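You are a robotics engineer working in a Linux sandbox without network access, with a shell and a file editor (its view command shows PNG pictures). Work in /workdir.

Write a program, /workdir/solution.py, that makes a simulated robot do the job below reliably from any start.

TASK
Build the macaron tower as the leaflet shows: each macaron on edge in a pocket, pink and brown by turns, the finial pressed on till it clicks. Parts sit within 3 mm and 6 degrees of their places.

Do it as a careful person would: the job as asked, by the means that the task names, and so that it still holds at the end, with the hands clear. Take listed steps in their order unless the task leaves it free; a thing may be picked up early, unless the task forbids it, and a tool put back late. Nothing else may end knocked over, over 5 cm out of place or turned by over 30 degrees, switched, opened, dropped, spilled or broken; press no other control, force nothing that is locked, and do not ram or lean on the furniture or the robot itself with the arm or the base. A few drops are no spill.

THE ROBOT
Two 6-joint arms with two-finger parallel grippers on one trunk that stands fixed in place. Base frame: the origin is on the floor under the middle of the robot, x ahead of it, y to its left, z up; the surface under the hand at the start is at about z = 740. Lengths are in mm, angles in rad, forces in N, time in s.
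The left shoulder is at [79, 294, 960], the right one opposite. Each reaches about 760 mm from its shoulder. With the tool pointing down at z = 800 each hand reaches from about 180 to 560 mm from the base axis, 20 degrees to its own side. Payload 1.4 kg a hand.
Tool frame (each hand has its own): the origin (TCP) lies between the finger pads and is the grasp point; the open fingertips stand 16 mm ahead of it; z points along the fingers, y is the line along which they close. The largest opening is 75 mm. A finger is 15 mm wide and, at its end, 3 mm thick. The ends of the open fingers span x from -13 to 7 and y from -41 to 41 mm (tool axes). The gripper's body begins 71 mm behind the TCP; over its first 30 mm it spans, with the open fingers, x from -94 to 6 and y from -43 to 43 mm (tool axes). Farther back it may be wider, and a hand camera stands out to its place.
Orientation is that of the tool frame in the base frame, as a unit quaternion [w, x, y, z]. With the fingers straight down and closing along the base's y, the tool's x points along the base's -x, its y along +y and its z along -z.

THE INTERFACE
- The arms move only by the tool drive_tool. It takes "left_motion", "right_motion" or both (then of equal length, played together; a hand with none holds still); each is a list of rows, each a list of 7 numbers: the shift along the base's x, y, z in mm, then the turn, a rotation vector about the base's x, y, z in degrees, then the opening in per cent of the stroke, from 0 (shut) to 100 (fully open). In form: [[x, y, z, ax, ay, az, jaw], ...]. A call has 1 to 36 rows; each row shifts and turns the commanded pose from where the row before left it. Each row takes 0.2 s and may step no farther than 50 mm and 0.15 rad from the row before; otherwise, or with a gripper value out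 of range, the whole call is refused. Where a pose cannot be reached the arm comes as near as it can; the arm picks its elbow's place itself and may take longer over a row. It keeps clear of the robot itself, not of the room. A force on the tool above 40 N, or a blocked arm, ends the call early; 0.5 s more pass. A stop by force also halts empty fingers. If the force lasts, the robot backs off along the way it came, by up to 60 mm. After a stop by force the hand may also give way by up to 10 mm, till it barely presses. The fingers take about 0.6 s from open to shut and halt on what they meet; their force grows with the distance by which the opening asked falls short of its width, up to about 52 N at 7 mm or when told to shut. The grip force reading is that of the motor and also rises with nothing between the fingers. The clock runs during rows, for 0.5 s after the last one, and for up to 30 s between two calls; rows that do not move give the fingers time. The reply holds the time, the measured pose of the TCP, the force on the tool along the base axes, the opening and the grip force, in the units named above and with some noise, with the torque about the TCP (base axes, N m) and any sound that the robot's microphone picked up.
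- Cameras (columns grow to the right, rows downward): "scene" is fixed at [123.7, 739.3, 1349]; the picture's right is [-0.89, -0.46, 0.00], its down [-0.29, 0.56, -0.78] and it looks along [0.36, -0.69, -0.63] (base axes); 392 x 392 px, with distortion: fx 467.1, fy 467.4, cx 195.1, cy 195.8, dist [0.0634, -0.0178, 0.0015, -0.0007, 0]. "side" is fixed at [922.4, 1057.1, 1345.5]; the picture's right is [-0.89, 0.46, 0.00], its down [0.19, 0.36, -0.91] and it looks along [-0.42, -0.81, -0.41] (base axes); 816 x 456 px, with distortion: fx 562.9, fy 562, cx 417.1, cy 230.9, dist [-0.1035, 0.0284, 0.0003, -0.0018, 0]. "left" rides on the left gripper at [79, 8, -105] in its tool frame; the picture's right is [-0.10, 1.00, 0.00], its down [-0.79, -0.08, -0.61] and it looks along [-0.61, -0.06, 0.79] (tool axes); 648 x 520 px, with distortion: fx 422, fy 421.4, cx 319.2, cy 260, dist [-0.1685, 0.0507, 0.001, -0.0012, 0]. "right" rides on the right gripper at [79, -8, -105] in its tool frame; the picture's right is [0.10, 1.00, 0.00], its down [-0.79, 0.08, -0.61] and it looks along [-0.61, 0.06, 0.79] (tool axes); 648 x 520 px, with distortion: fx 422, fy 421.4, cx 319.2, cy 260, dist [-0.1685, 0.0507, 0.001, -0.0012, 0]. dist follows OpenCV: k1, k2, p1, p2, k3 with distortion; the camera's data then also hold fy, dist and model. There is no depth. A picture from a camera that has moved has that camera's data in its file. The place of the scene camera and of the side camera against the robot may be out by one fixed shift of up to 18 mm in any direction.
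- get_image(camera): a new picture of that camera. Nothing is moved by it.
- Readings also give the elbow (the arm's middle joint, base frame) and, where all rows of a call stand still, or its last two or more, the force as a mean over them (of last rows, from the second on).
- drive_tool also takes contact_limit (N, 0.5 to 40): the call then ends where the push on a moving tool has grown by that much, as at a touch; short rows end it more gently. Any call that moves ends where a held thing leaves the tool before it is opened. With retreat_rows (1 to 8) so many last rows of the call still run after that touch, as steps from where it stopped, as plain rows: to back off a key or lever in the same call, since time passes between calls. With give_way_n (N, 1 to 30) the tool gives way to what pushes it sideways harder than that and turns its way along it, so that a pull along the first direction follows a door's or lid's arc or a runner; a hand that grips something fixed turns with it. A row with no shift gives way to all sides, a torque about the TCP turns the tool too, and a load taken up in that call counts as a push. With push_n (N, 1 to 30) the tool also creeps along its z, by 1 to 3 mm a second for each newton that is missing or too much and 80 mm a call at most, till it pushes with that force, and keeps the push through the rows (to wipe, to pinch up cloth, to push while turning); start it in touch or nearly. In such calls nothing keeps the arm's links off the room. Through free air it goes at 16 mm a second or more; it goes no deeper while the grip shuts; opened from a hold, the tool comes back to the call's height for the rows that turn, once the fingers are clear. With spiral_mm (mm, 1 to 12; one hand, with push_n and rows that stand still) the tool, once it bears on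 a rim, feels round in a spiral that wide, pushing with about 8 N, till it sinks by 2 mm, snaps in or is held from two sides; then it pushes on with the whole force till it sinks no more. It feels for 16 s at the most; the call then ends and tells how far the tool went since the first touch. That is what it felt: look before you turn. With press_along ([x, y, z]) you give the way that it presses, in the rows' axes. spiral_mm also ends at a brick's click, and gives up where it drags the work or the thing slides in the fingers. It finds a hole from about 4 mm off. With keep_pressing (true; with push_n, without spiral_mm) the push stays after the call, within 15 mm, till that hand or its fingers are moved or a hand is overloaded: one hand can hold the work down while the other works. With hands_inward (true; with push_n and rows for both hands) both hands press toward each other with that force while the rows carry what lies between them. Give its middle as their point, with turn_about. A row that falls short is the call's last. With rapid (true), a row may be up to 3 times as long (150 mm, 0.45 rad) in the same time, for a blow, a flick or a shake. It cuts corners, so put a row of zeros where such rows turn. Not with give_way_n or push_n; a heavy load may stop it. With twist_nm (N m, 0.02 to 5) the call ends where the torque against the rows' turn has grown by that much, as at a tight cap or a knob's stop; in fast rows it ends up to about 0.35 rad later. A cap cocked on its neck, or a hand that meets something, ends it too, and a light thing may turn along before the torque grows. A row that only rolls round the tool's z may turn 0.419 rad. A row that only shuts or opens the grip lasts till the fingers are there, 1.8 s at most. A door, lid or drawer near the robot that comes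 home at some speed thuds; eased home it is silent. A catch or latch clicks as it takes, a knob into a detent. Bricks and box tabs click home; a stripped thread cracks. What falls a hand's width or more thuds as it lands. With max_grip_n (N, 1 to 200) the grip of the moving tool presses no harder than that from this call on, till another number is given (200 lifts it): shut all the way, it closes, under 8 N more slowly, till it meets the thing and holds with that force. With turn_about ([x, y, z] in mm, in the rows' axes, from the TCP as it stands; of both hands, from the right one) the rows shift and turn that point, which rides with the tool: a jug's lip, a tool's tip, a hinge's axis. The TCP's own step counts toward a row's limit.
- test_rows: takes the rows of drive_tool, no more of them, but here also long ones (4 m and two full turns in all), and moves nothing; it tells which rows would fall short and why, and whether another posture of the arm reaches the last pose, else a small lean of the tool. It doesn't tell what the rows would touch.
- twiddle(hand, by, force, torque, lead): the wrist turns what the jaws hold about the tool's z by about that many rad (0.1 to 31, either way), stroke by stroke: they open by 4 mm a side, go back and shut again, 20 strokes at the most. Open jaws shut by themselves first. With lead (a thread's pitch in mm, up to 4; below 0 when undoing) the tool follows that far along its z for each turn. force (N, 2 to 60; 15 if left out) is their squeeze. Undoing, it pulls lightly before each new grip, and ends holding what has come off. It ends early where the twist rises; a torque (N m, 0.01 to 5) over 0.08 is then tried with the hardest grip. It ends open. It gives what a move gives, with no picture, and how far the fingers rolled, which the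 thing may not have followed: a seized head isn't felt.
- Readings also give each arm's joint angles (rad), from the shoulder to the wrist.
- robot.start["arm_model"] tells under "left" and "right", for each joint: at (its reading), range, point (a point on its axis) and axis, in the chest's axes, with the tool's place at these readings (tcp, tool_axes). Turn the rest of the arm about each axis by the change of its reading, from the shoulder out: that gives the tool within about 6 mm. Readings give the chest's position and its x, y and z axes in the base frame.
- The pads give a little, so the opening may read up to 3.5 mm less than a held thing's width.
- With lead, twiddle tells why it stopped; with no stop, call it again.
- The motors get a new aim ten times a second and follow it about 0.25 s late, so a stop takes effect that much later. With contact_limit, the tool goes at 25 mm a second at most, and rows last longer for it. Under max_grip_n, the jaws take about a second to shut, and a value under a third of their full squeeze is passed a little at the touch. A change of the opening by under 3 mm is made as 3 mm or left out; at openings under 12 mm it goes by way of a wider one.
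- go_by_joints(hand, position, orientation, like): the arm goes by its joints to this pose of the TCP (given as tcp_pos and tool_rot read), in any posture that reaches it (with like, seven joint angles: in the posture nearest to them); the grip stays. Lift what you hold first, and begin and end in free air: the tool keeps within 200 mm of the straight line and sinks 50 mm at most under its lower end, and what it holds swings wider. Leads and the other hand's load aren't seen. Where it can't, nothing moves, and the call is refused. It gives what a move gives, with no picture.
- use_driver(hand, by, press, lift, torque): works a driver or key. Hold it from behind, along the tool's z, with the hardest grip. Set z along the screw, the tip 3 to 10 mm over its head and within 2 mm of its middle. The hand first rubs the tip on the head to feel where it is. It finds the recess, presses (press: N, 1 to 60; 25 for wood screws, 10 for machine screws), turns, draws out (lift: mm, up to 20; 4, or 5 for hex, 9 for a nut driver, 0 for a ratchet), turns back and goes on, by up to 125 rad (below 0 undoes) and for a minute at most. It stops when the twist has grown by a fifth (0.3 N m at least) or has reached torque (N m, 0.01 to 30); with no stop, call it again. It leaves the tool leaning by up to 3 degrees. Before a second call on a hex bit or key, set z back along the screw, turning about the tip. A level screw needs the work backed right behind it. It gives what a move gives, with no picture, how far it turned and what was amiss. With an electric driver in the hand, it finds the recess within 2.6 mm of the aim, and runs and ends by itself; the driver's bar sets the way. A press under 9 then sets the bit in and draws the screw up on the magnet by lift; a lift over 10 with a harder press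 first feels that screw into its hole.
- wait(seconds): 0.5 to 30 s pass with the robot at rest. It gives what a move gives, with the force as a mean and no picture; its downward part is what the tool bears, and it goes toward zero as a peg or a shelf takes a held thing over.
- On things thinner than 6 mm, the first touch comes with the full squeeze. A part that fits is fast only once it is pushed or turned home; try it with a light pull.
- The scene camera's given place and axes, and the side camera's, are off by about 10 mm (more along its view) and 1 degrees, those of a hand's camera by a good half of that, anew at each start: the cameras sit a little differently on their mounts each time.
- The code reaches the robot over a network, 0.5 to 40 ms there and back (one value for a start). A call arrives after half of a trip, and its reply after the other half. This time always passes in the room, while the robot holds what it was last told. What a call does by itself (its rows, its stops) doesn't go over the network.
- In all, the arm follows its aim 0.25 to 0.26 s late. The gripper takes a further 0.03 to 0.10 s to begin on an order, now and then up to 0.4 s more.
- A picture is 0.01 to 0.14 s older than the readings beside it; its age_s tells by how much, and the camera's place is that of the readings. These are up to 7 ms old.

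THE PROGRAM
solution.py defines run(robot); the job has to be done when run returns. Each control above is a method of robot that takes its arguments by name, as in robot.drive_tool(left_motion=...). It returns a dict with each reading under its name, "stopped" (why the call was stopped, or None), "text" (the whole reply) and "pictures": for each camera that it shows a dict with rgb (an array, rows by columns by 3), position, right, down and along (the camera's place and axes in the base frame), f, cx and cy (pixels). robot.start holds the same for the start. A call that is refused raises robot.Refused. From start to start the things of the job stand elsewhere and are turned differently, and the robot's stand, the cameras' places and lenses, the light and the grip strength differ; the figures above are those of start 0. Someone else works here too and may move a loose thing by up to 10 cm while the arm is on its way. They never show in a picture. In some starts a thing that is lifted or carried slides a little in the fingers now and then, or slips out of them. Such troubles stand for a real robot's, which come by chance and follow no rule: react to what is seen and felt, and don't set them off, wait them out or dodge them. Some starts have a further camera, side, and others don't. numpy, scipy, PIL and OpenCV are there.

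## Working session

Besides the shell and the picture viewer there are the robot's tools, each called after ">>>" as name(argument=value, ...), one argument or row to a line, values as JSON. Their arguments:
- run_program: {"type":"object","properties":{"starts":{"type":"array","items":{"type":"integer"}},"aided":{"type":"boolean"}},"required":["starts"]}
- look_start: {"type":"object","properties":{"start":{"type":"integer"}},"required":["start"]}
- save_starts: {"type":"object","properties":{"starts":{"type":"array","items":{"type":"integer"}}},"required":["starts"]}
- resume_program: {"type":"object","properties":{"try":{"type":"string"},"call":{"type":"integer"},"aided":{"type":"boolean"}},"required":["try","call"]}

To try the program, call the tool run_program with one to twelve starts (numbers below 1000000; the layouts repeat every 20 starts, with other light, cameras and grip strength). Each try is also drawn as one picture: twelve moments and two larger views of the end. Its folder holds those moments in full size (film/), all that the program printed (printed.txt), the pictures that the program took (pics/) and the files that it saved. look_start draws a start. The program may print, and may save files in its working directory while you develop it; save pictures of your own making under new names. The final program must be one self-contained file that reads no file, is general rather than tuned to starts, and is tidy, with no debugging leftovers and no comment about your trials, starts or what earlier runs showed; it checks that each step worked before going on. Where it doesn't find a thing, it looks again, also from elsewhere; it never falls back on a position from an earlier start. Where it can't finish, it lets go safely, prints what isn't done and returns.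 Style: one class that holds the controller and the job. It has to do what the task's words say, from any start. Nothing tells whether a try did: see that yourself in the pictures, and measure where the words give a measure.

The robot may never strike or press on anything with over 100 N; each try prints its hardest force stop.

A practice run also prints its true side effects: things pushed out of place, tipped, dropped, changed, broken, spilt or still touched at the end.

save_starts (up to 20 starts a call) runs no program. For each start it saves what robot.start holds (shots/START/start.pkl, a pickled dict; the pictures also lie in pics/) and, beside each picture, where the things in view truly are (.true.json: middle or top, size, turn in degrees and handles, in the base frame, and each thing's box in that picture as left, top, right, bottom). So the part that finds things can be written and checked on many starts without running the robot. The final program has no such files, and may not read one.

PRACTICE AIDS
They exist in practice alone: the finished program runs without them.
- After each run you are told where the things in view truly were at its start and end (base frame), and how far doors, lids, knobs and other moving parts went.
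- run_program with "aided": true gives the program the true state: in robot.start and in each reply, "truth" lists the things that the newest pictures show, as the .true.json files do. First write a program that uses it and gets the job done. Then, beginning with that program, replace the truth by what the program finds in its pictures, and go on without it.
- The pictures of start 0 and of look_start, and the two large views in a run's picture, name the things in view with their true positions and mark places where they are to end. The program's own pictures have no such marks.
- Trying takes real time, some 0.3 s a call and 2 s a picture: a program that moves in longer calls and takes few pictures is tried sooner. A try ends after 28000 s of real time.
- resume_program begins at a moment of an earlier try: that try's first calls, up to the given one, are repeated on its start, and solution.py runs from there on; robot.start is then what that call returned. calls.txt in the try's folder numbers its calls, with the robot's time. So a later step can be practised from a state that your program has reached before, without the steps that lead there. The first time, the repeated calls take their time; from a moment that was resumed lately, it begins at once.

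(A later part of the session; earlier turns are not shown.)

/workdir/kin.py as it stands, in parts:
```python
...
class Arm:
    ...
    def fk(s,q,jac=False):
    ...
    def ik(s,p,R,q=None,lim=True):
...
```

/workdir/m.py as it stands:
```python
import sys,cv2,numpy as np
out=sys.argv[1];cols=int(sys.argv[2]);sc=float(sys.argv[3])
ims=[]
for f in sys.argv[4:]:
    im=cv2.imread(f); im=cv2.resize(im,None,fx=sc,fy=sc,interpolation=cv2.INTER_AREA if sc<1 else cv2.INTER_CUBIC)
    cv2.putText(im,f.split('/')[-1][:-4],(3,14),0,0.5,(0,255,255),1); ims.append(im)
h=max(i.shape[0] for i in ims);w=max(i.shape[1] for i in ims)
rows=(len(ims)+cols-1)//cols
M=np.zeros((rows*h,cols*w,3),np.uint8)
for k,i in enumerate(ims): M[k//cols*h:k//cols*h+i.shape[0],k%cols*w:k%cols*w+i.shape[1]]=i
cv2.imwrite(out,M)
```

View /workdir/v/a.jpg

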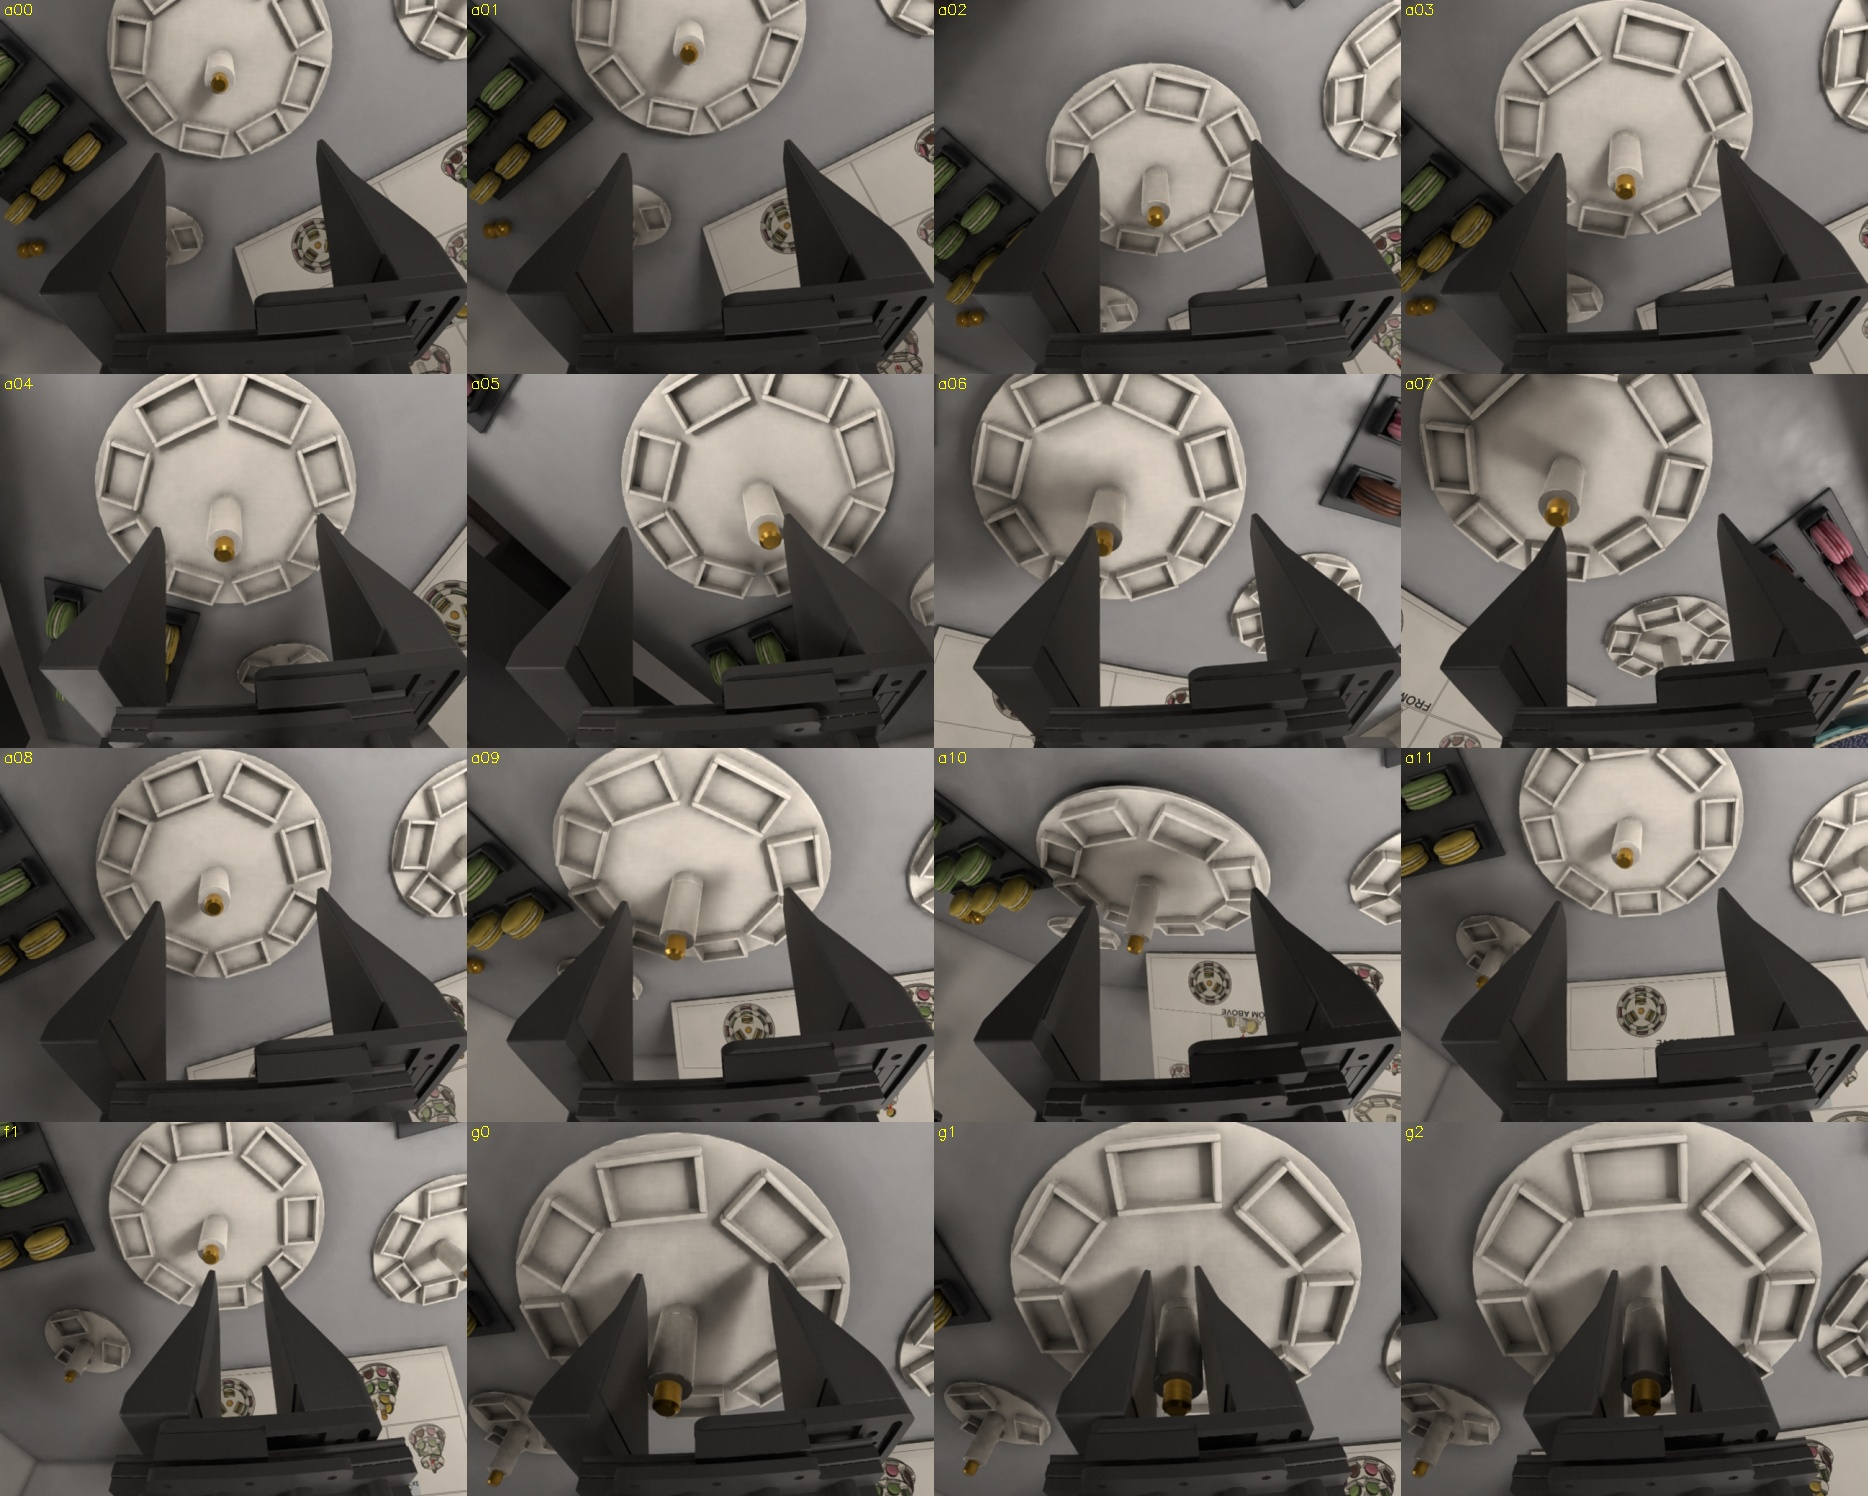

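```bash
cd /workdir; cat > an2.py <<'E'
import pickle,numpy as np
from kin import *
np.set_printoptions(precision=1,suppress=True,linewidth=200)
start,log,mv=pickle.load(open('runs/004_start14/log.pkl','rb'))
a=Arm(start,'left'); q=a.at
for i,(h,p,R,st) in enumerate(mv[1:160]):
    if h!='left': continue
    if 50<i<145 and i%3: continue
    if i<=50 and i%2: continue
    qc,e=a.ik(p,R,q); q=qc
    qm=np.array(st['left_joint angles'])[[0,1,3,4,5,6]]
    pm,Rm=a.fk(qm)
    print(i,p,np.array(st['left_tcp_pos'])-p,(qm-qc)*1000,'fk',pm-st['left_tcp_pos'],st['left_wrist_force'],round(e,1))
print(mv[150][3]['text'][:700])
E
python3 an2.py
```

```text
0 [330.  80. 900.] [-5.8  0.3  1.9] [  2.  -10.9  10.4  12.   -4.8  37.7] fk [-0.1  0.3  0.1] [-4.8, 3.9, -0.4] 0.0
2 [332.  80. 900.] [-2.3 -0.4  0.9] [ 0.2 -8.   7.6  0.9 -4.8 12.8] fk [-0.1  0.4  0.3] [-6.4, 3.0, -0.7] 0.0
4 [334.  80. 900.] [-1.7 -1.2  1.4] [ 1.3 -9.1  7.9 -2.3 -4.8 11.9] fk [-0.3  0.5 -0.1] [-6.8, 3.7, -1.2] 0.0
6 [336.  80. 900.] [-1.  -1.5  0.8] [ 1.4 -8.3  6.3 -5.5 -4.8 12. ] fk [-0.1  0.   0.5] [-6.8, 4.9, -0.7] 0.0
8 [338.  80. 900.] [-0.7 -1.6  1.3] [  0.4 -10.5   7.7  -7.7  -4.8  11.1] fk [0.1 0.3 0.3] [-6.6, 4.7, -1.9] 0.0
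10 [340.  80. 900.] [ 0.1 -1.2  1. ] [-1.5 -6.7  3.3 -5.1 -4.8  7.1] fk [0.1 0.3 0.4] [-6.0, 3.4, -0.6] 0.0
12 [342.  80. 900.] [-0.5 -2.1  0.7] [ 1.5 -6.   3.9 -7.4 -4.8 10.1] fk [0.3 0.  0.2] [-6.5, 4.0, -0.6] 0.0
14 [344.  80. 900.] [-0.3 -1.8  0.2] [ 1.5 -5.3  4.7 -6.9 -4.8 10.1] fk [-0.2 -0.   0.4] [-6.3, 3.6, -2.0] 0.0
16 [342.  80. 900.] [ 0.6 -2.4  0.5] [ 1.5  1.  -5.1 -1.4 -4.8  7.2] fk [-0.2  0.   0.2] [2.7, -1.7, 0.3] 0.0
18 [340.  80. 900.] [ 0.1 -1.5 -1. ] [ 0.5  6.3 -3.7 -0.1 -4.8  4.1] fk [-0.2  0.1 -0.3] [6.7, -3.8, 0.8] 0.0
20 [338.  80. 900.] [-0.5  0.  -2. ] [-2.5  6.5 -1.3  3.3 -4.8  1.1] fk [-0.1  0.5  0.3] [6.7, -3.7, 0.3] 0.0
22 [336.  80. 900.] [-1.4  0.5 -1.6] [-0.6  5.7 -0.8  6.5 -4.8  0. ] fk [-0.3  0.1  0.2] [6.1, -4.6, 0.9] 0.0
24 [334.  80. 900.] [-1.9  0.2 -0.8] [ 1.3  4.9 -3.1  7.7 -4.8 -3.1] fk [ 0.2 -0.3  0.2] [6.8, -5.5, 0.2] 0.0
26 [332.  80. 900.] [-0.9  0.6 -1. ] [-1.8  6.  -3.4  7.9 -4.8 -5.2] fk [-0.1  0.2  0.1] [7.3, -4.9, -0.2] 0.0
28 [330.  80. 900.] [-1.2  0.9 -1. ] [-1.   5.1 -1.6  9.  -4.8 -6.3] fk [-0.5  0.2  0.1] [6.8, -3.3, -0.5] 0.0
30 [328.  80. 900.] [-0.5  0.7 -1.2] [-2.1  8.2 -5.7  8.  -4.8 -5.5] fk [ 0.  -0.1  0.1] [6.8, -4.2, 0.1] 0.0
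32 [326.  80. 900.] [-1.1 -0.1 -1.4] [-0.3  8.2 -4.7  8.  -4.8 -5.7] fk [-0.   0.4  0.1] [6.1, -4.8, 0.4] 0.0
34 [324.  80. 900.] [-0.6  0.6 -0.9] [-1.5  7.2 -6.7  9.  -4.8 -6.9] fk [ 0.1 -0.2  0.4] [6.5, -4.5, -0.2] 0.0
36 [322.  80. 900.] [-1.2  0.9 -0.7] [-1.8  5.1 -2.5  8.9 -4.8 -7.1] fk [-0.1  0.3 -0. ] [6.7, -3.9, 0.0] 0.0
38 [320.  80. 900.] [-0.9  1.1 -0.5] [-3.   5.  -3.3  9.8 -4.8 -6.4] fk [-0.1  0.4  0. ] [6.5, -3.6, -0.5] 0.0
40 [322.  80. 900.] [-2.   1.2 -0.3] [-1.8 -0.8  4.4  6.9 -3.8 -3.1] fk [-0.2  0.7  0. ] [-1.6, 1.6, -2.6] 0.0
42 [324.  80. 900.] [-2.1  0.5  0.8] [-0.5 -4.8  4.3  4.  -3.8  0.1] fk [0.3 0.4 0.1] [-6.3, 4.6, -0.5] 0.0
44 [326.  80. 900.] [-1.8  0.1  1. ] [ 1.7 -6.8  6.3  1.  -3.8  3.3] fk [-0.4 -0.1  0. ] [-6.1, 3.5, -0.9] 0.0
46 [328.  80. 900.] [-1.5 -0.9  0.7] [ 0.9 -5.8  4.3 -2.  -3.8  6.5] fk [0.4 0.2 0.3] [-6.2, 4.1, -0.5] 0.0
48 [330.  80. 900.] [-0.9 -1.3  0.9] [ 2.  -6.9  5.4 -3.  -3.8  7.7] fk [-0.5  0.2  0.2] [-7.0, 3.9, -1.1] 0.0
50 [330.  82. 900.] [ 0.1 -1.8  0.6] [-1.  -2.1 -0.8 -2.6 -3.8  9.7] fk [0.3 0.6 0.2] [0.3, -1.2, 2.0] 0.0
51 [330.  83. 900.] [ 0.1 -2.7  0.6] [ 1.1  0.2 -4.3 -1.4 -3.8 11.7] fk [0.3 0.5 0.2] [1.1, -0.9, 0.8] 0.0
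54 [330.  86. 900.] [-1.2 -1.3 -0.6] [ 2.2  3.3 -1.8  2.1 -3.8 10.8] fk [-0.  -0.1  0. ] [5.2, -4.7, -0.8] 0.0
57 [330.  89. 900.] [-1.  -1.7 -0.7] [ 3.4  5.2 -5.2  5.5 -3.8 10. ] fk [-0.4 -0.   0.3] [5.7, -4.7, 0.4] 0.0
60 [330.  92. 900.] [-1.9 -0.5 -0.2] [ 0.6  3.1 -3.4  8.8 -3.8 11.2] fk [0.1 0.2 0.3] [5.2, -5.3, 0.2] 0.0
63 [330.  93. 900.] [-2.  -0.2 -0.2] [ 1.7  4.3 -3.8  9.9 -3.8 10.3] fk [-0.2 -0.2  0. ] [2.7, -2.2, -0.1] 0.0
66 [330.  90. 900.] [-2.1  0.9  0.1] [ 0.4 -2.5  3.4  6.6 -3.8  4.1] fk [-0.4 -0.2  0.3] [-1.4, 2.2, -0.9] 0.0
69 [330.  87. 900.] [-0.7  0.   1. ] [-0.8 -2.4  1.7  3.2 -3.8 -1.1] fk [-0.4  0.4 -0.4] [-4.5, 5.3, -0.5] 0.0
72 [330.  84. 900.] [-0.7  0.1  0.9] [ 0.1 -4.4  5.2 -0.3 -3.8 -5.2] fk [-0.5  0.3 -0.5] [-5.1, 5.1, -1.3] 0.0
75 [330.  81. 900.] [-0.4  0.1  0.3] [-1.  -4.5  6.8 -3.8 -3.8 -4.3] fk [-0.3  0.3 -0.4] [-5.2, 5.5, -1.3] 0.0
78 [330.  78. 900.] [ 0.5 -0.8  0.5] [ 0.  -2.7  1.6 -3.5 -3.8 -5.3] fk [-0.4  0.2 -0.1] [-4.6, 4.6, -0.5] 0.0
81 [330.  75. 900.] [ 0.5 -0.1  1. ] [-1.9 -4.9  3.6 -4.2 -3.8 -7.3] fk [-0.1  0.2 -0.3] [-5.5, 5.2, 0.0] 0.0
84 [330.  72. 900.] [ 0.8 -0.9  1.4] [-0.8 -3.3 -2.2 -3.  -3.8 -4.2] fk [ 0.3 -0.2  0. ] [1.8, -1.7, 2.7] 0.0
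87 [330.  71. 900.] [ 1.3 -1.2  0.7] [-1.8 -0.7 -1.5 -4.3 -3.8 -5.1] fk [-0.   0.4 -0.3] [-2.5, 3.3, 0.4] 0.0
90 [330.  74. 900.] [-0.4 -0.9 -1.3] [ 1.1  4.6 -0.7 -0.5 -3.8  0.8] fk [-0.2  0.1 -0.1] [5.2, -4.3, -0.5] 0.0
93 [330.  77. 900.] [-0.3 -2.1 -0.5] [ 3.   6.9 -8.7  3.3 -3.8  6.7] fk [ 0.1 -0.3  0.2] [5.8, -5.7, -0.1] 0.0
96 [330.  80. 900.] [-1.9 -1.3 -1.2] [ 2.   7.1 -3.6  7.  -3.8 11.7] fk [-0.   0.5 -0.1] [4.9, -5.3, -0.1] 0.0
99 [330.  80. 903.] [-1.9 -0.8 -2.6] [ 2.   4.5  5.  -2.  -3.8 11.7] fk [-0.2  0.1  0.1] [1.2, -1.3, -2.8] 0.0
102 [330.  80. 906.] [-0.6 -1.4 -2.5] [ 1.   2.8  4.7 -7.9 -3.8 11.7] fk [ 0.  -0.1  0.3] [0.9, -0.8, -4.1] 0.0
105 [330.  80. 909.] [-0.4 -1.3 -2.8] [ 1.   4.9  4.5 -8.  -3.8  9.7] fk [-0.2 -0.1 -0.1] [1.0, -1.2, -2.4] 0.0
108 [330.  80. 912.] [-0.1 -1.7 -2.1] [ 1.   3.9  1.6 -7.  -3.8  9.7] fk [ 0.1 -0.1  0.2] [3.6, -3.9, -1.2] 0.0
111 [330.  80. 913.] [-0.5 -1.7 -1.4] [ 1.   4.6 -0.4 -1.7 -3.8  9.7] fk [-0.1  0.4 -0.1] [5.5, -4.4, 0.7] 0.0
114 [330.  80. 910.] [-2.1  0.  -0.3] [ 1.   2.6  0.5  7.4 -3.8  9.7] fk [-0.3  0.1 -0.3] [4.3, -4.0, 0.6] 0.0
117 [330.  80. 907.] [-2.  -0.1  0.4] [ 1.   0.5 -1.4  9.4 -3.8  9.7] fk [-0.3  0.1  0.2] [3.5, -3.7, 1.2] 0.0
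120 [330.  80. 904.] [-1.6 -0.6  1.2] [ 1.  -0.7 -3.2  8.4 -3.8  9.7] fk [-0.1  0.1  0.1] [0.6, -0.2, 2.0] 0.0
123 [330.  80. 901.] [-2.   0.   1.1] [ 1.  -3.1  1.2  8.3 -3.8  9.7] fk [-0.5  0.2  0.1] [1.5, -1.7, 1.9] 0.0
126 [330.  80. 898.] [-1.9  0.   1.4] [ 1.  -5.6  0.8  6.2 -3.8  9.7] fk [-0.  -0.3  0.6] [-0.5, -0.5, 2.1] 0.0
129 [330.  80. 895.] [-1.7 -0.3  1.5] [ 1.  -2.2 -1.5  8.1 -3.8  9.7] fk [-0.2  0.  -0.1] [-0.3, -0.5, 2.8] 0.0
132 [330.  80. 892.] [-1.3 -0.6  2.2] [ 1.  -3.9 -2.6  7.9 -1.8  9.7] fk [-0.   0.3 -0.1] [-0.4, -0.7, 2.4] 0.0
135 [330.  80. 891.] [-0.9 -0.9  1.5] [ 1.  -2.8 -2.3  6.5 -1.8  9.7] fk [-0.3  0.4  0.2] [-4.0, 2.7, 0.1] 0.0
138 [330.  80. 894.] [-1.  -1.  -0.7] [ 1.  -0.   3.8 -2.3 -1.8  9.7] fk [-0.1  0.5 -0.1] [-1.9, 0.9, -1.9] 0.0
141 [330.  80. 897.] [ 0.2 -1.8 -1.1] [ 1.   0.6  2.  -6.1 -1.8  9.7] fk [-0.2  0.4  0.2] [-2.8, 1.6, -3.0] 0.0
144 [330.  80. 900.] [ 0.1 -1.3 -1.7] [ 1.   3.1  3.4 -7.  -1.8  9.7] fk [-0.3  0.1 -0.3] [2.1, -2.2, -1.9] 0.0
145 [362.  -7. 930.] [  9.5 -10.1   0. ] [  1.1   6.6 -20.4 -40.7  -3.8  -8.3] fk [-0.3  0.2  0.1] [-7.2, 6.9, -3.6] 0.0
146 [392. -27. 930.] [-12.3   2.4  -0.7] [  13.9 -329.7  637.1  -78.9   -3.7    6.3] fk [-0.3 -0.5  0.2] [-9.1, 10.5, -6.0] 36.7
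147 [332.  13. 880.] [-31.8  23.4   2.2] [   14.7 -1494.5  1457.1  -423.9    -2.8     9.6] fk [ 0.2 -0.4  0.4] [4.7, -3.7, -1.2] 325.7
148 [362.  -7. 860.] [-27.9  16.4   0.3] [   14.9 -1347.5  1298.1  -456.9    -3.8    21.4] fk [ 0.2 -0.   0.2] [-5.1, 5.6, 0.2] 314.7
149 [382.  -7. 860.] [-27.6  15.8   1.2] [   14.1 -1289.5  1195.1  -408.9    -8.2    47.5] fk [-0.  -0.1  0.1] [-6.0, 7.2, -0.3] 319.1
150 [362.  -7. 860.] [-29.5  19.7  -1.3] [   19.7 -1436.5  1457.1  -497.9   -18.8    24.2] fk [-0.1 -0.6 -0. ] [4.9, -6.1, -1.4] 319.7
151 [362.  -7. 860.] [-30.4  19.8  -1.6] [   21.7 -1448.5  1480.1  -509.9    28.1     7.6] fk [-0.8  0.1 -0.2] [5.7, -5.5, -0.5] 318.9
152 [362.  -7. 860.] [-31.3  19.3  -2.2] [   16.6 -1528.5  1609.1  -556.9    14.6     1.6] fk [ 0.5  0.5 -0.2] [4.5, -4.4, -1.0] 326.4
153 [362.  -7. 900.] [-17.3   8.1 -13.8] [  -43.5 -1124.5   836.1   -60.9   -40.5   428. ] fk [-0.5 -0.1  0.4] [-8.3, 8.9, -3.0] 340.4
154 [362.  -7. 860.] [-35.4  27.1 -13.7] [  -52.  -1670.5  1881.1 -1045.9   -56.6   408.6] fk [-0.5 -0.2 -0.1] [3.7, -3.8, -1.1] 342.7
155 [322.  33. 870.] [-34.8  26.2 -15.6] [  -72.2 -2045.5  2405.1 -1458.9   -80.5   397.1] fk [-0.4  0.6 -0.2] [1.2, -3.2, -0.5] 370.0
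156 [362.  -7. 930.] [-18.1   8.2  -9.8] [  -37.  -1490.5  1290.1  -421.9   -36.    401. ] fk [-0.3  0.4 -0.3] [-3.5, 3.8, -0.2] 379.5
157 [362.  -7. 930.] [-27.4  16.2  -9.2] [  -38.  -1485.5  1279.1  -360.9   -39.4   404.7] fk [-0.   0.1  0.4] [-6.4, 4.7, -2.7] 379.5
158 [362.  -7. 930.] [-28.2  16.5 -10.3] [  -36.  -1480.5  1277.1  -355.9   -38.5   405.7] fk [-0.4 -0.   0.2] [4.4, -3.2, 1.4] 379.5
clock: 110.4
left_tcp_pos: [354.4, 8.8, 861.2]
left_tool_rot: [0.006, 0.558, 0.83, -0.003]
left_wrist_force: [-6.0, 7.2, -0.3]
left_torque: [-0.07, 0.0, 0.05]
left_width: 75.0
left_grasp_force: 0.0
left_joint angles: [0.817, 0.77, 0.0, 1.23, 1.127, 1.567, -0.368]
left_elbow: [200.2, 151.0, 1149.0]
right_tcp_pos: [298.4, -330.9, 979.8]
right_tool_rot: [-0.001, 0.002, 1.0, -0.002]
right_wrist_force: [-0.8, 0.7, 0.7]
right_torque: [-0.03, 0.0, -0.05]
right_width: 75.0
right_grasp_force: 0.1
right_joint angles: [-0.106, 0.047, 0.0, 1.778, 1.318, 1.574, -0.103]
right_elbow: [92.0, -302.9, 1223.9]
left joints allow a turn about the tool's z of: [1.571, -2.443]
chest position: [-0.1, 0.1, 960.1]
ch
```

```bash
cd /workdir
python3 - <<'E'
import cv2,numpy as np
a=cv2.imread('runs/004_start14/g1.png')[0:200,130:560]
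b=cv2.imread('runs/004_start14/a10.png')[30:300,120:480]
c=cv2.imread('runs/003_start0/b1.png')[0:270,260:648]
a=cv2.resize(a,None,fx=3.4,fy=3.4,interpolation=cv2.INTER_CUBIC)
bc=cv2.resize(np.hstack([b,c]),(a.shape[1],int(270*a.shape[1]/748)),interpolation=cv2.INTER_CUBIC)
cv2.imwrite('v/a.jpg',np.vstack([a,bc]))
E
```

```text
(no output)
```

View /workdir/v/a.jpg

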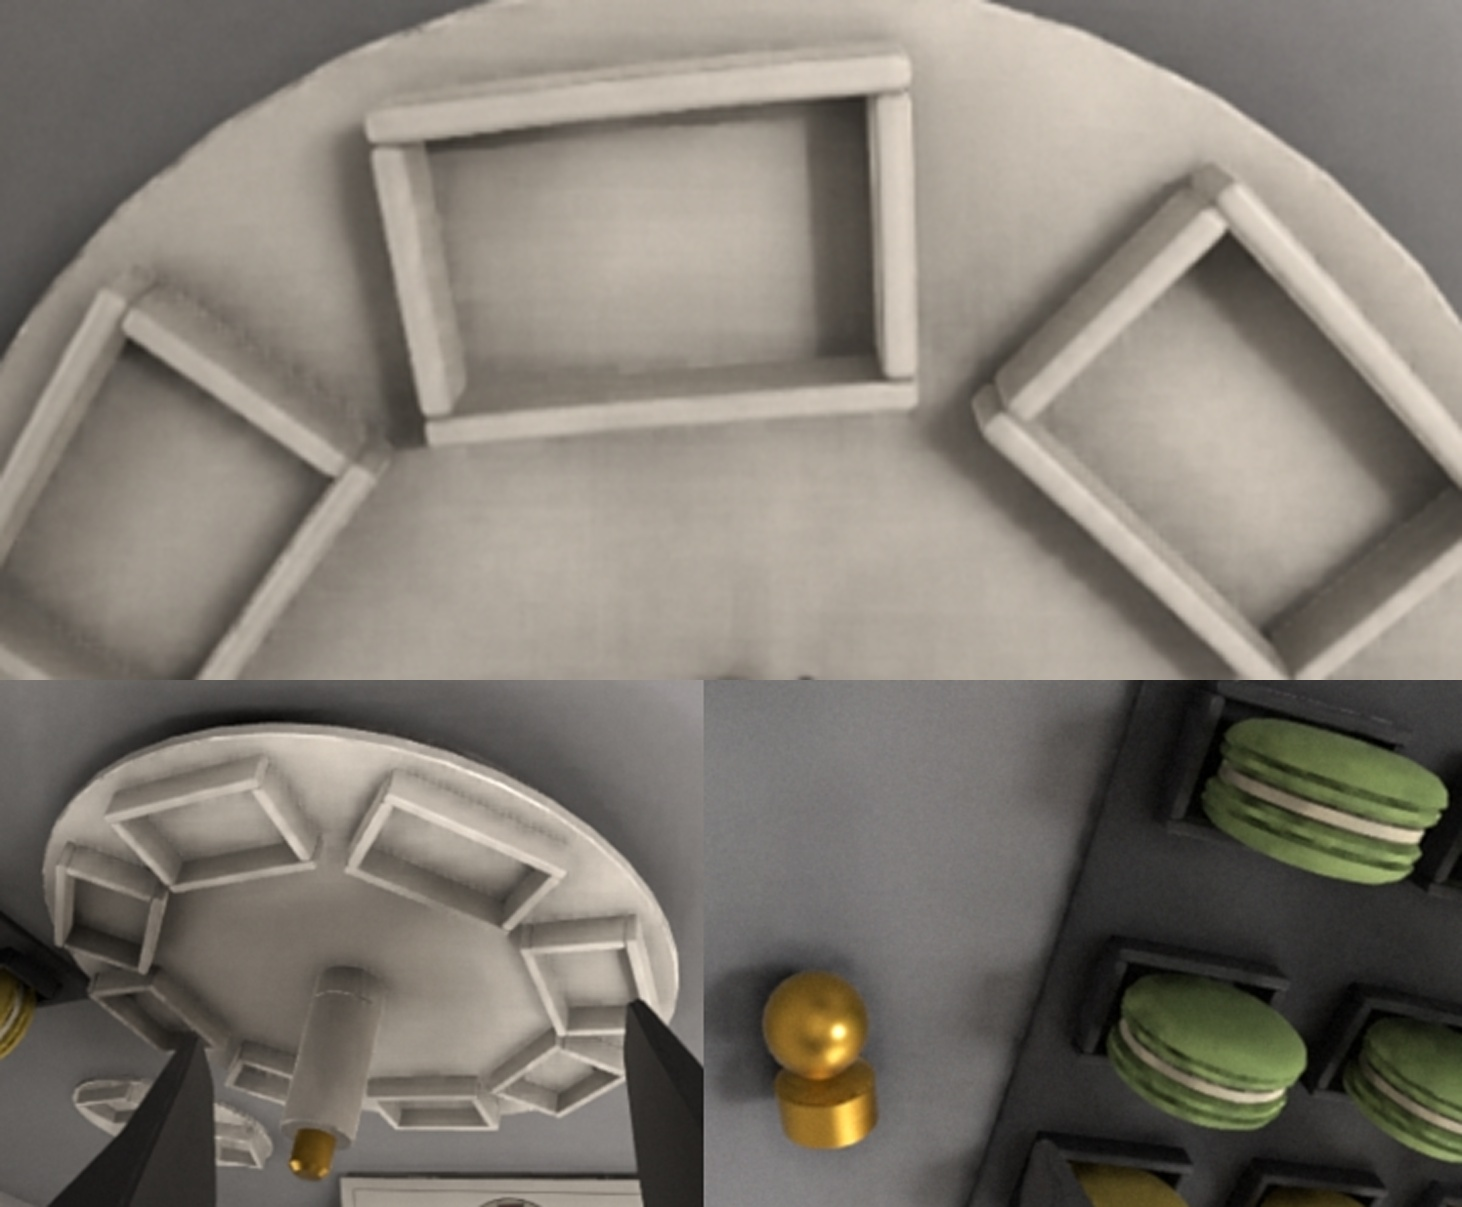

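```bash
cd /workdir; cat > vis0.py <<'E'
import numpy as np, cv2, pickle
from scipy.spatial.transform import Rotation as Rot
np.set_printoptions(precision=2,suppress=True,linewidth=200)
def Rv(v): return cv2.Rodrigues(np.asarray(v,float))[0]
def T(R=np.eye(3),p=(0,0,0)):
    M=np.eye(4);M[:3,:3]=R;M[:3,3]=p;return M
inv=np.linalg.inv
def camT(p):
    R=np.array([p['right'],p['down'],p['along']]).T; u,_,v=np.linalg.svd(R); return T(u@v,p['position'])
def ap(M,P): return P@M[:3,:3].T+M[:3,3]
def proj(p,P):
    z=np.maximum(P[...,2],1e-3);x=P[...,0]/z;y=P[...,1]/z;k1,k2,p1,p2,k3=p['dist'];r=x*x+y*y
    g=1+r*(k1+r*(k2+r*k3))
    return np.stack([p['f']*(x*g+2*p1*x*y+p2*(r+2*x*x))+p['cx'],p['fy']*(y*g+p1*(r+2*y*y)+2*p2*x*y)+p['cy']],-1)
def rays(p,uv):
    K=np.array([[p['f'],0,p['cx']],[0,p['fy'],p['cy']],[0,0,1]])
    n=cv2.undistortPointsIter(np.asarray(uv,float).reshape(-1,1,2),K,np.array(p['dist']),None,None,(3,30,1e-8)).reshape(-1,2)
    return np.c_[n,np.ones(len(n))]
def samp(im,uv):
    u=uv.astype(np.float32); sh=u.shape[:-1]
    u=u.reshape(-1,sh[-1],2) if len(sh)>1 else u[None]
    o=cv2.remap(im,u[...,0],u[...,1],cv2.INTER_LINEAR,borderMode=cv2.BORDER_REPLICATE)
    return o.reshape(sh+im.shape[2:])
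def rectify(p,Tco,z,half=110,res=4):
    g=np.arange(-half*res,half*res)/res
    X,Y=np.meshgrid(g,-g); P=np.stack([X,Y,0*X+z],-1)
    return samp(p['rgb'],proj(p,ap(Tco,P)))
def dT(x): return T(Rv(x[3:6]),x[:3])
E
python3 - <<'E'
from vis0 import *
start,log,mv=pickle.load(open('runs/004_start14/log.pkl','rb'))
L={n:r['pictures'][c] for n,c,r,st in log}
p=L['a08']
cv2.imwrite('v/a.jpg',cv2.resize(p['rgb'][0:340,110:480,::-1],None,fx=3,fy=3,interpolation=cv2.INTER_CUBIC))
print(p['f'],p['dist'])
E
```

```text
422.0 [-0.17  0.05  0.   -0.    0.  ]
```

View /workdir/v/a.jpg

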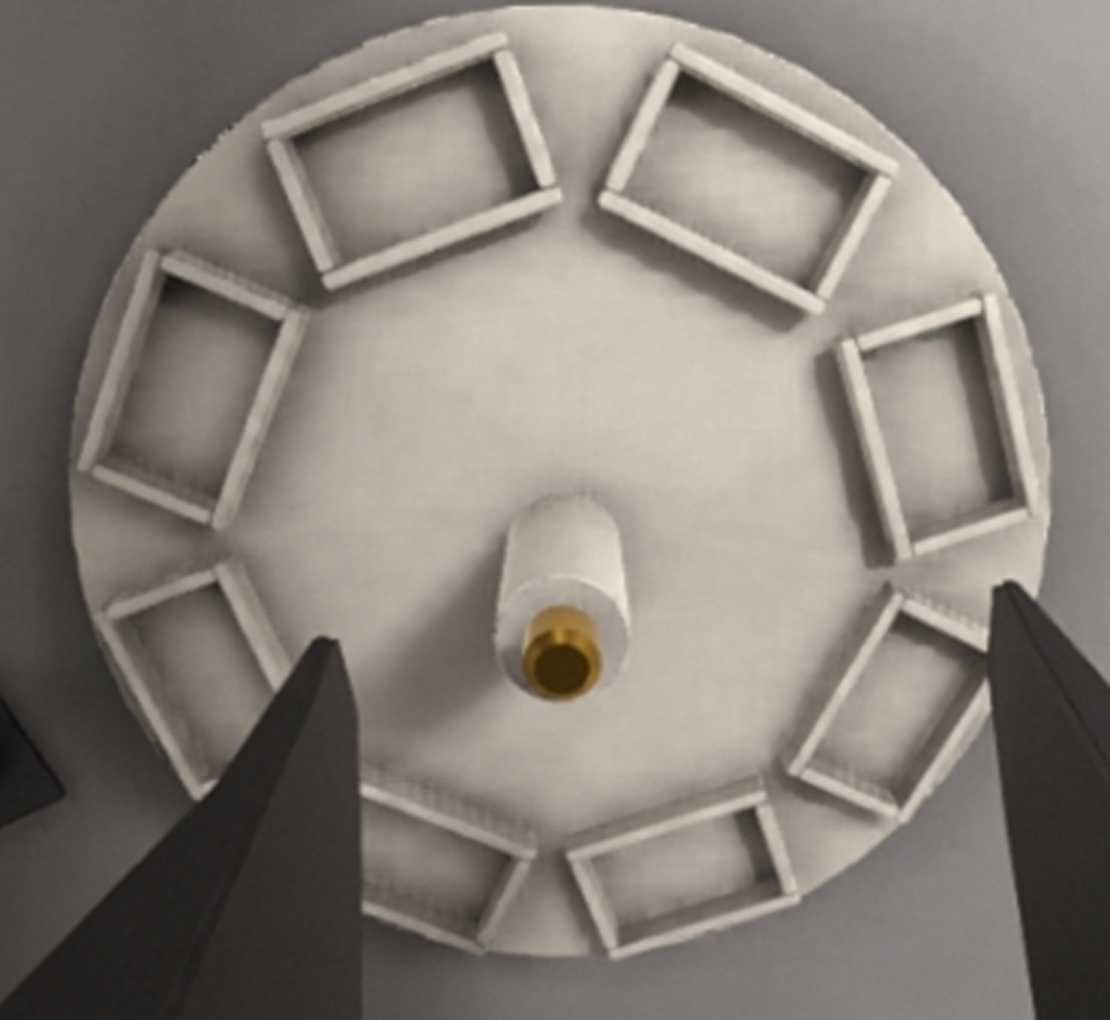

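```bash
cd /workdir; cat > fit1.py <<'E'
from vis0 import *
from scipy.optimize import least_squares
start,log,mv=pickle.load(open('runs/004_start14/log.pkl','rb'))
L={n:r['pictures'][c] for n,c,r,st in log}
p=L['a08']
Z=lambda a:(np.array(a,float)+0.5)/3-0.5+[110,0]
pk={0:[(262,128),(505,32),(562,202),(326,290)],1:[(676,42),(898,166),(820,312),(598,203)],2:[(993,295),(1035,513),(897,560),(838,342)],-1:[(78,466),(152,252),(308,311),(221,528)],4:[(800,898),(612,958),(566,853),(763,791)]}
rim=Z([(570,5),(1050,460),(70,460),(550,957),(930,175),(220,135)])
Tc=inv(camT(p))@T(Rv([0,0,np.radians(84+90)]),[362,-7,766])
def res(x):
    M=Tc@dT(x[:6]);Rp,Lh,Wh,h,top,ct=x[6:];r=[]
    for k,c in pk.items():
        P=np.array([[Rp+Wh,Lh,h],[Rp+Wh,-Lh,h],[Rp-Wh,-Lh,h],[Rp-Wh,Lh,h]])@Rv([0,0,-k*np.pi/4]).T
        r+=list((proj(p,ap(M,P))-Z(c)).ravel())
    d=rays(p,rim)@M[:3,:3];o=inv(M)[:3,3];X=o+d*(-o[2]/d[:,2:3])
    r+=list((np.hypot(X[:,0],X[:,1])-98)*2)
    r+=list((proj(p,ap(M,np.array([[0,0,top],[0,0,ct]])))-Z([(562,669),(563,635)])).ravel())
    return r
s=least_squares(res,[0]*6+[78,22,15,10,64,54]); print(s.x,np.degrees(s.x[3:6]),np.std(s.fun))
M=Tc@dT(s.x[:6]); pickle.dump(M,open('v/M.pkl','wb'))
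print('col r',135/3/2/422*ap(M,np.array([0,0,s.x[-1]]))[2],'peg r',78/3/2/422*ap(M,np.array([0,0,s.x[-2]-2]))[2])
im=rectify(p,M,s.x[9],105,5)
cv2.imwrite('v/a.jpg',im[:,:,::-1])
E
python3 fit1.py
```

```text
[ 5.07 10.22 -4.01  0.05  0.03  0.02 76.03 21.98 14.61  7.81 65.01 50.33] [2.67 1.59 1.29] 0.5901975766730567
col r 10.843292158724177 peg r 5.917379188808852
```

```bash
cd /workdir; cat >> vis0.py <<'E'

from scipy.ndimage import gaussian_filter1d
def logg(p):
    if 'log' not in p: p['log']=np.log(cv2.GaussianBlur(p['rgb'].astype(np.float32).mean(2),(0,0),0.6)+8)
    return p['log']
def tier_edges(n,Rr,Rp,Lh,Wh,t,h,kind):
    """returns P, tangent, bright-side normal. Lh, Wh = inner half sizes"""
    P=[];Tn=[];B=[]
    offs={'bar':[(t/2,1)],'edge':[(0,1),(t,-1)]}[kind]
    for k in range(n):
        R=Rv([0,0,2*np.pi*k/n])
        for o,sg in offs:
            for s in (-1,1):
                for y in np.linspace(-16,16,7): P.append(R@[Rp+s*(Wh+o),y,h]);Tn.append(R@[0,1,0]);B.append(R@[s*sg,0,0])
                for x in np.linspace(-8,8,4): P.append(R@[Rp+x,s*(Lh+o),h]);Tn.append(R@[1,0,0]);B.append(R@[0,s*sg,0])
    if kind=='edge':
        for a in np.arange(0,2*np.pi,np.pi/40):
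            c,s=np.cos(a),np.sin(a);P.append([Rr*c,Rr*s,0]);Tn.append([-s,c,0]);B.append([-c,-s,0])
    return np.array(P),np.array(Tn,float),np.array(B,float)
def measure(p,M,P,Tn,B,reach,kind,step=0.25,t=2.5):
    s=np.arange(-reach-3.5,reach+3.5+1e-6,step)
    Q=P[:,None,None]+s[None,None,:,None]*B[:,None,None]+np.array([-1.5,0,1.5])[None,:,None,None]*Tn[:,None,None]
    uv=proj(p,ap(M,Q)); I=samp(logg(p),uv).mean(1)
    if kind=='bar':
        k=int(round(t*0.9/step));G=gaussian_filter1d(I,0.5/step,axis=1)
        a=G-np.roll(G,k,1);b=G-np.roll(G,-k,1);Rs=np.minimum(a,b)+0.25*(a+b)
    else: Rs=gaussian_filter1d(I,0.3/step,axis=1,order=1)/step
    pk=(Rs>np.roll(Rs,1,1))&(Rs>=np.roll(Rs,-1,1))&(np.abs(s)<=reach)
    sc=np.where(pk,np.minimum(Rs,0.25)*(1-0.6*(s/reach)**2),-1);j=sc.argmax(1).clip(1,len(s)-2);i=np.arange(len(P))
    a,b,c=Rs[i,j-1],Rs[i,j],Rs[i,j+1];off=s[j]+step*0.5*(a-c)/np.minimum(a-2*b+c,-1e-9)
    off=np.where(sc[i,j]>0,off,0)
    f=proj(p,ap(M,P+off[:,None]*B));tg=proj(p,ap(M,P+off[:,None]*B+0.5*Tn))-f;nr=np.c_[-tg[:,1],tg[:,0]];nr/=np.linalg.norm(nr,axis=1)[:,None]+1e-9
    H,W=p['rgb'].shape[:2]
    lev=np.exp(I[i,j]);ok=(sc[i,j]>0.015)&(f[:,0]>4)&(f[:,0]<W-5)&(f[:,1]>4)&(f[:,1]<H-5)&(np.exp(I[:,len(s)//2-8:len(s)//2+9].min(1))>60)
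    return f,nr,ok*np.minimum(b/0.08,1).clip(0),off
def gn(p,M,P,f,nr,w,c,M0=None,sig=(15,15,15,.08,.08,.08),it=3):
    for _ in range(it):
        r=((proj(p,ap(M,P))-f)*nr).sum(1)
        J=np.stack([(((proj(p,ap(M@dT(np.eye(6)[k]*e),P))-f)*nr).sum(1)-r)/e for k,e in enumerate([.01]*3+[1e-4]*3)],1)
        ww=w/(1+(r/c)**2)**2
        A=J.T@(J*ww[:,None])/c**2+np.diag(1/np.array(sig)**2);g=J.T@(ww*r)/c**2
        if M0 is not None:
            D=inv(M0)@M; g=g+np.r_[D[:3,3],cv2.Rodrigues(D[:3,:3])[0].ravel()]/np.array(sig)**2
        M=M@dT(-np.linalg.solve(A,g))
    return M,r,ww
def track(p,M,geo,stages=((9,6),(7,4),(5,3),(3,2),(2,1.5))):
    P,Tn,B=tier_edges(*geo,'bar');M0=M
    for reach,c in stages:
        f,nr,w,off=measure(p,M,P,Tn,B,reach,'bar');M,r,ww=gn(p,M,P,f,nr,w,c,M0)
    score=(w*(np.abs(r)<1.2)).sum()
    P,Tn,B=tier_edges(*geo,'edge')
    for reach,c in ((1.2,1),(1.0,0.7)):
        f,nr,w,off=measure(p,M,P,Tn,B,reach,'edge');M,r,ww=gn(p,M,P,f,nr,w,c,M0)
    return M,score,(f,nr,ww,r)
def search(p,M,geo,n=30,seed=0,sp=(8,8,6,.04,.04,.08)):
    rng=np.random.default_rng(seed);best=None
    for i in range(n):
        o=track(p,M@dT(rng.normal(size=6)*sp*(i>0)),geo)
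        if best is None or o[1]>best[1]: best=o
    return best
E
cat > fit2.py <<'E'
from vis0 import *
from scipy.optimize import least_squares
import time
start,log,mv=pickle.load(open('runs/004_start14/log.pkl','rb'))
L={n:r['pictures'][c] for n,c,r,st in log if n[0]=='a' or n in('f0','g0')}
geo=[8,98,76,19.5,12.1,2.5,8]
To=T(Rv([0,0,np.radians(84+90)]),[362,-7,765])
Ms={}
for n,p in L.items():
    t=time.time();M,sc,(f,nr,ww,r)=search(p,inv(camT(p))@To,geo);Ms[n]=M
    Ct=To@inv(M);C=camT(p)
    print(n,round(sc),round(ww.sum()),np.sqrt((ww*r*r).sum()/ww.sum()).round(2),'cam true-read',Ct[:3,3]-C[:3,3],np.degrees(cv2.Rodrigues(Ct[:3,:3]@C[:3,:3].T)[0].ravel()),round(time.time()-t,1))
for rnd in range(3):
    D={n:track(L[n],Ms[n],geo,((2,1.5),)) for n in L}
    def res(x):
        P=tier_edges(8,98,*x[:5],'edge')[0];o=[]
        for k,n in enumerate(L):
            M,sc,(f,nr,ww,r)=D[n];o.append(np.sqrt(ww)*((proj(L[n],ap(M@dT(x[5+6*k:11+6*k]),P))-f)*nr).sum(1))
        return np.concatenate(o)
    s=least_squares(res,np.r_[geo[2:],np.zeros(6*len(L))],max_nfev=4);geo[2:]=list(s.x[:5]);print(s.x[:5],s.cost)
    Ms={n:D[n][0]@dT(s.x[5+6*k:11+6*k]) for k,n in enumerate(L)}
pickle.dump((Ms,geo),open('v/Ms.pkl','wb'))
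E
python3 fit2.py
```

```text
a00 127 186 0.29 cam true-read [5.94 1.52 2.74] [ 3.84  1.39 -1.6 ] 0.9
a01 109 156 0.29 cam true-read [7.08 0.61 4.09] [ 3.1   0.43 -1.48] 0.9
a02 147 204 0.34 cam true-read [11.21 -0.56  7.85] [ 2.77  0.82 -1.51] 0.8
a03 154 212 0.33 cam true-read [8.62 0.32 6.25] [ 3.04  0.97 -1.72] 0.8
a04 154 197 0.36 cam true-read [8.27 1.89 7.36] [ 2.83  0.88 -1.06] 0.9
a05 147 184 0.36 cam true-read [8.75 3.5  4.33] [ 3.02  1.13 -1.27] 0.9
a06 138 188 0.35 cam true-read [8.96 2.01 1.29] [ 3.18  1.89 -2.16] 0.9
a07 127 171 0.34 cam true-read [ 9.01  2.88 -2.12] [ 3.07  2.06 -2.19] 0.8
a08 161 214 0.34 cam true-read [11.29 -0.07  4.82] [ 2.67  0.95 -1.35] 0.8
a09 141 187 0.33 cam true-read [5.3  4.   4.37] [ 4.23  1.35 -1.23] 0.8
a10 69 76 0.37 cam true-read [-1.2  18.19 26.66] [ 2.86  5.32 -1.72] 0.8
a11 149 215 0.32 cam true-read [8.09 2.19 3.11] [ 2.79  0.66 -1.72] 0.9
f0 156 227 0.31 cam true-read [7.79 1.38 4.57] [ 3.05  1.06 -1.72] 0.9
g0 110 135 0.35 cam true-read [8.95 1.41 6.57] [ 3.01  1.56 -1.75] 0.9
[76.02 19.31 12.08  2.75  8.46] 75.87019926836953
[76.   19.25 12.07  2.82  8.78] 84.17834061620485
[76.   19.23 12.07  2.85  8.9 ] 85.41932076405271
```

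```bash
cd /workdir; python3 - <<'E'
import cv2,numpy as np
d='runs/004_start14/'
def g(a): return (255*(a/255.)**0.5).astype(np.uint8)
a=g(cv2.imread(d+'f2.png'))[180:520,60:620]; b=g(cv2.imread(d+'f0.png'))[180:520,170:480]
a=cv2.resize(a,None,fx=2,fy=2,interpolation=cv2.INTER_CUBIC);b=cv2.resize(b,None,fx=2,fy=2,interpolation=cv2.INTER_CUBIC)
top=np.hstack([a,b])
t=[]
for f,x,y in (('a11',215,240),('a11',447,222),('f1',292,235),('f1',370,228),('f0',330,230)):
    t.append(cv2.resize(g(cv2.imread(d+f+'.png'))[y-40:y+45,x-29:x+29],None,fx=6,fy=6,interpolation=cv2.INTER_CUBIC))
t=np.hstack(t)
cv2.imwrite('v/a.jpg',np.vstack([top,t]))
E
```

```text
(no output)
```

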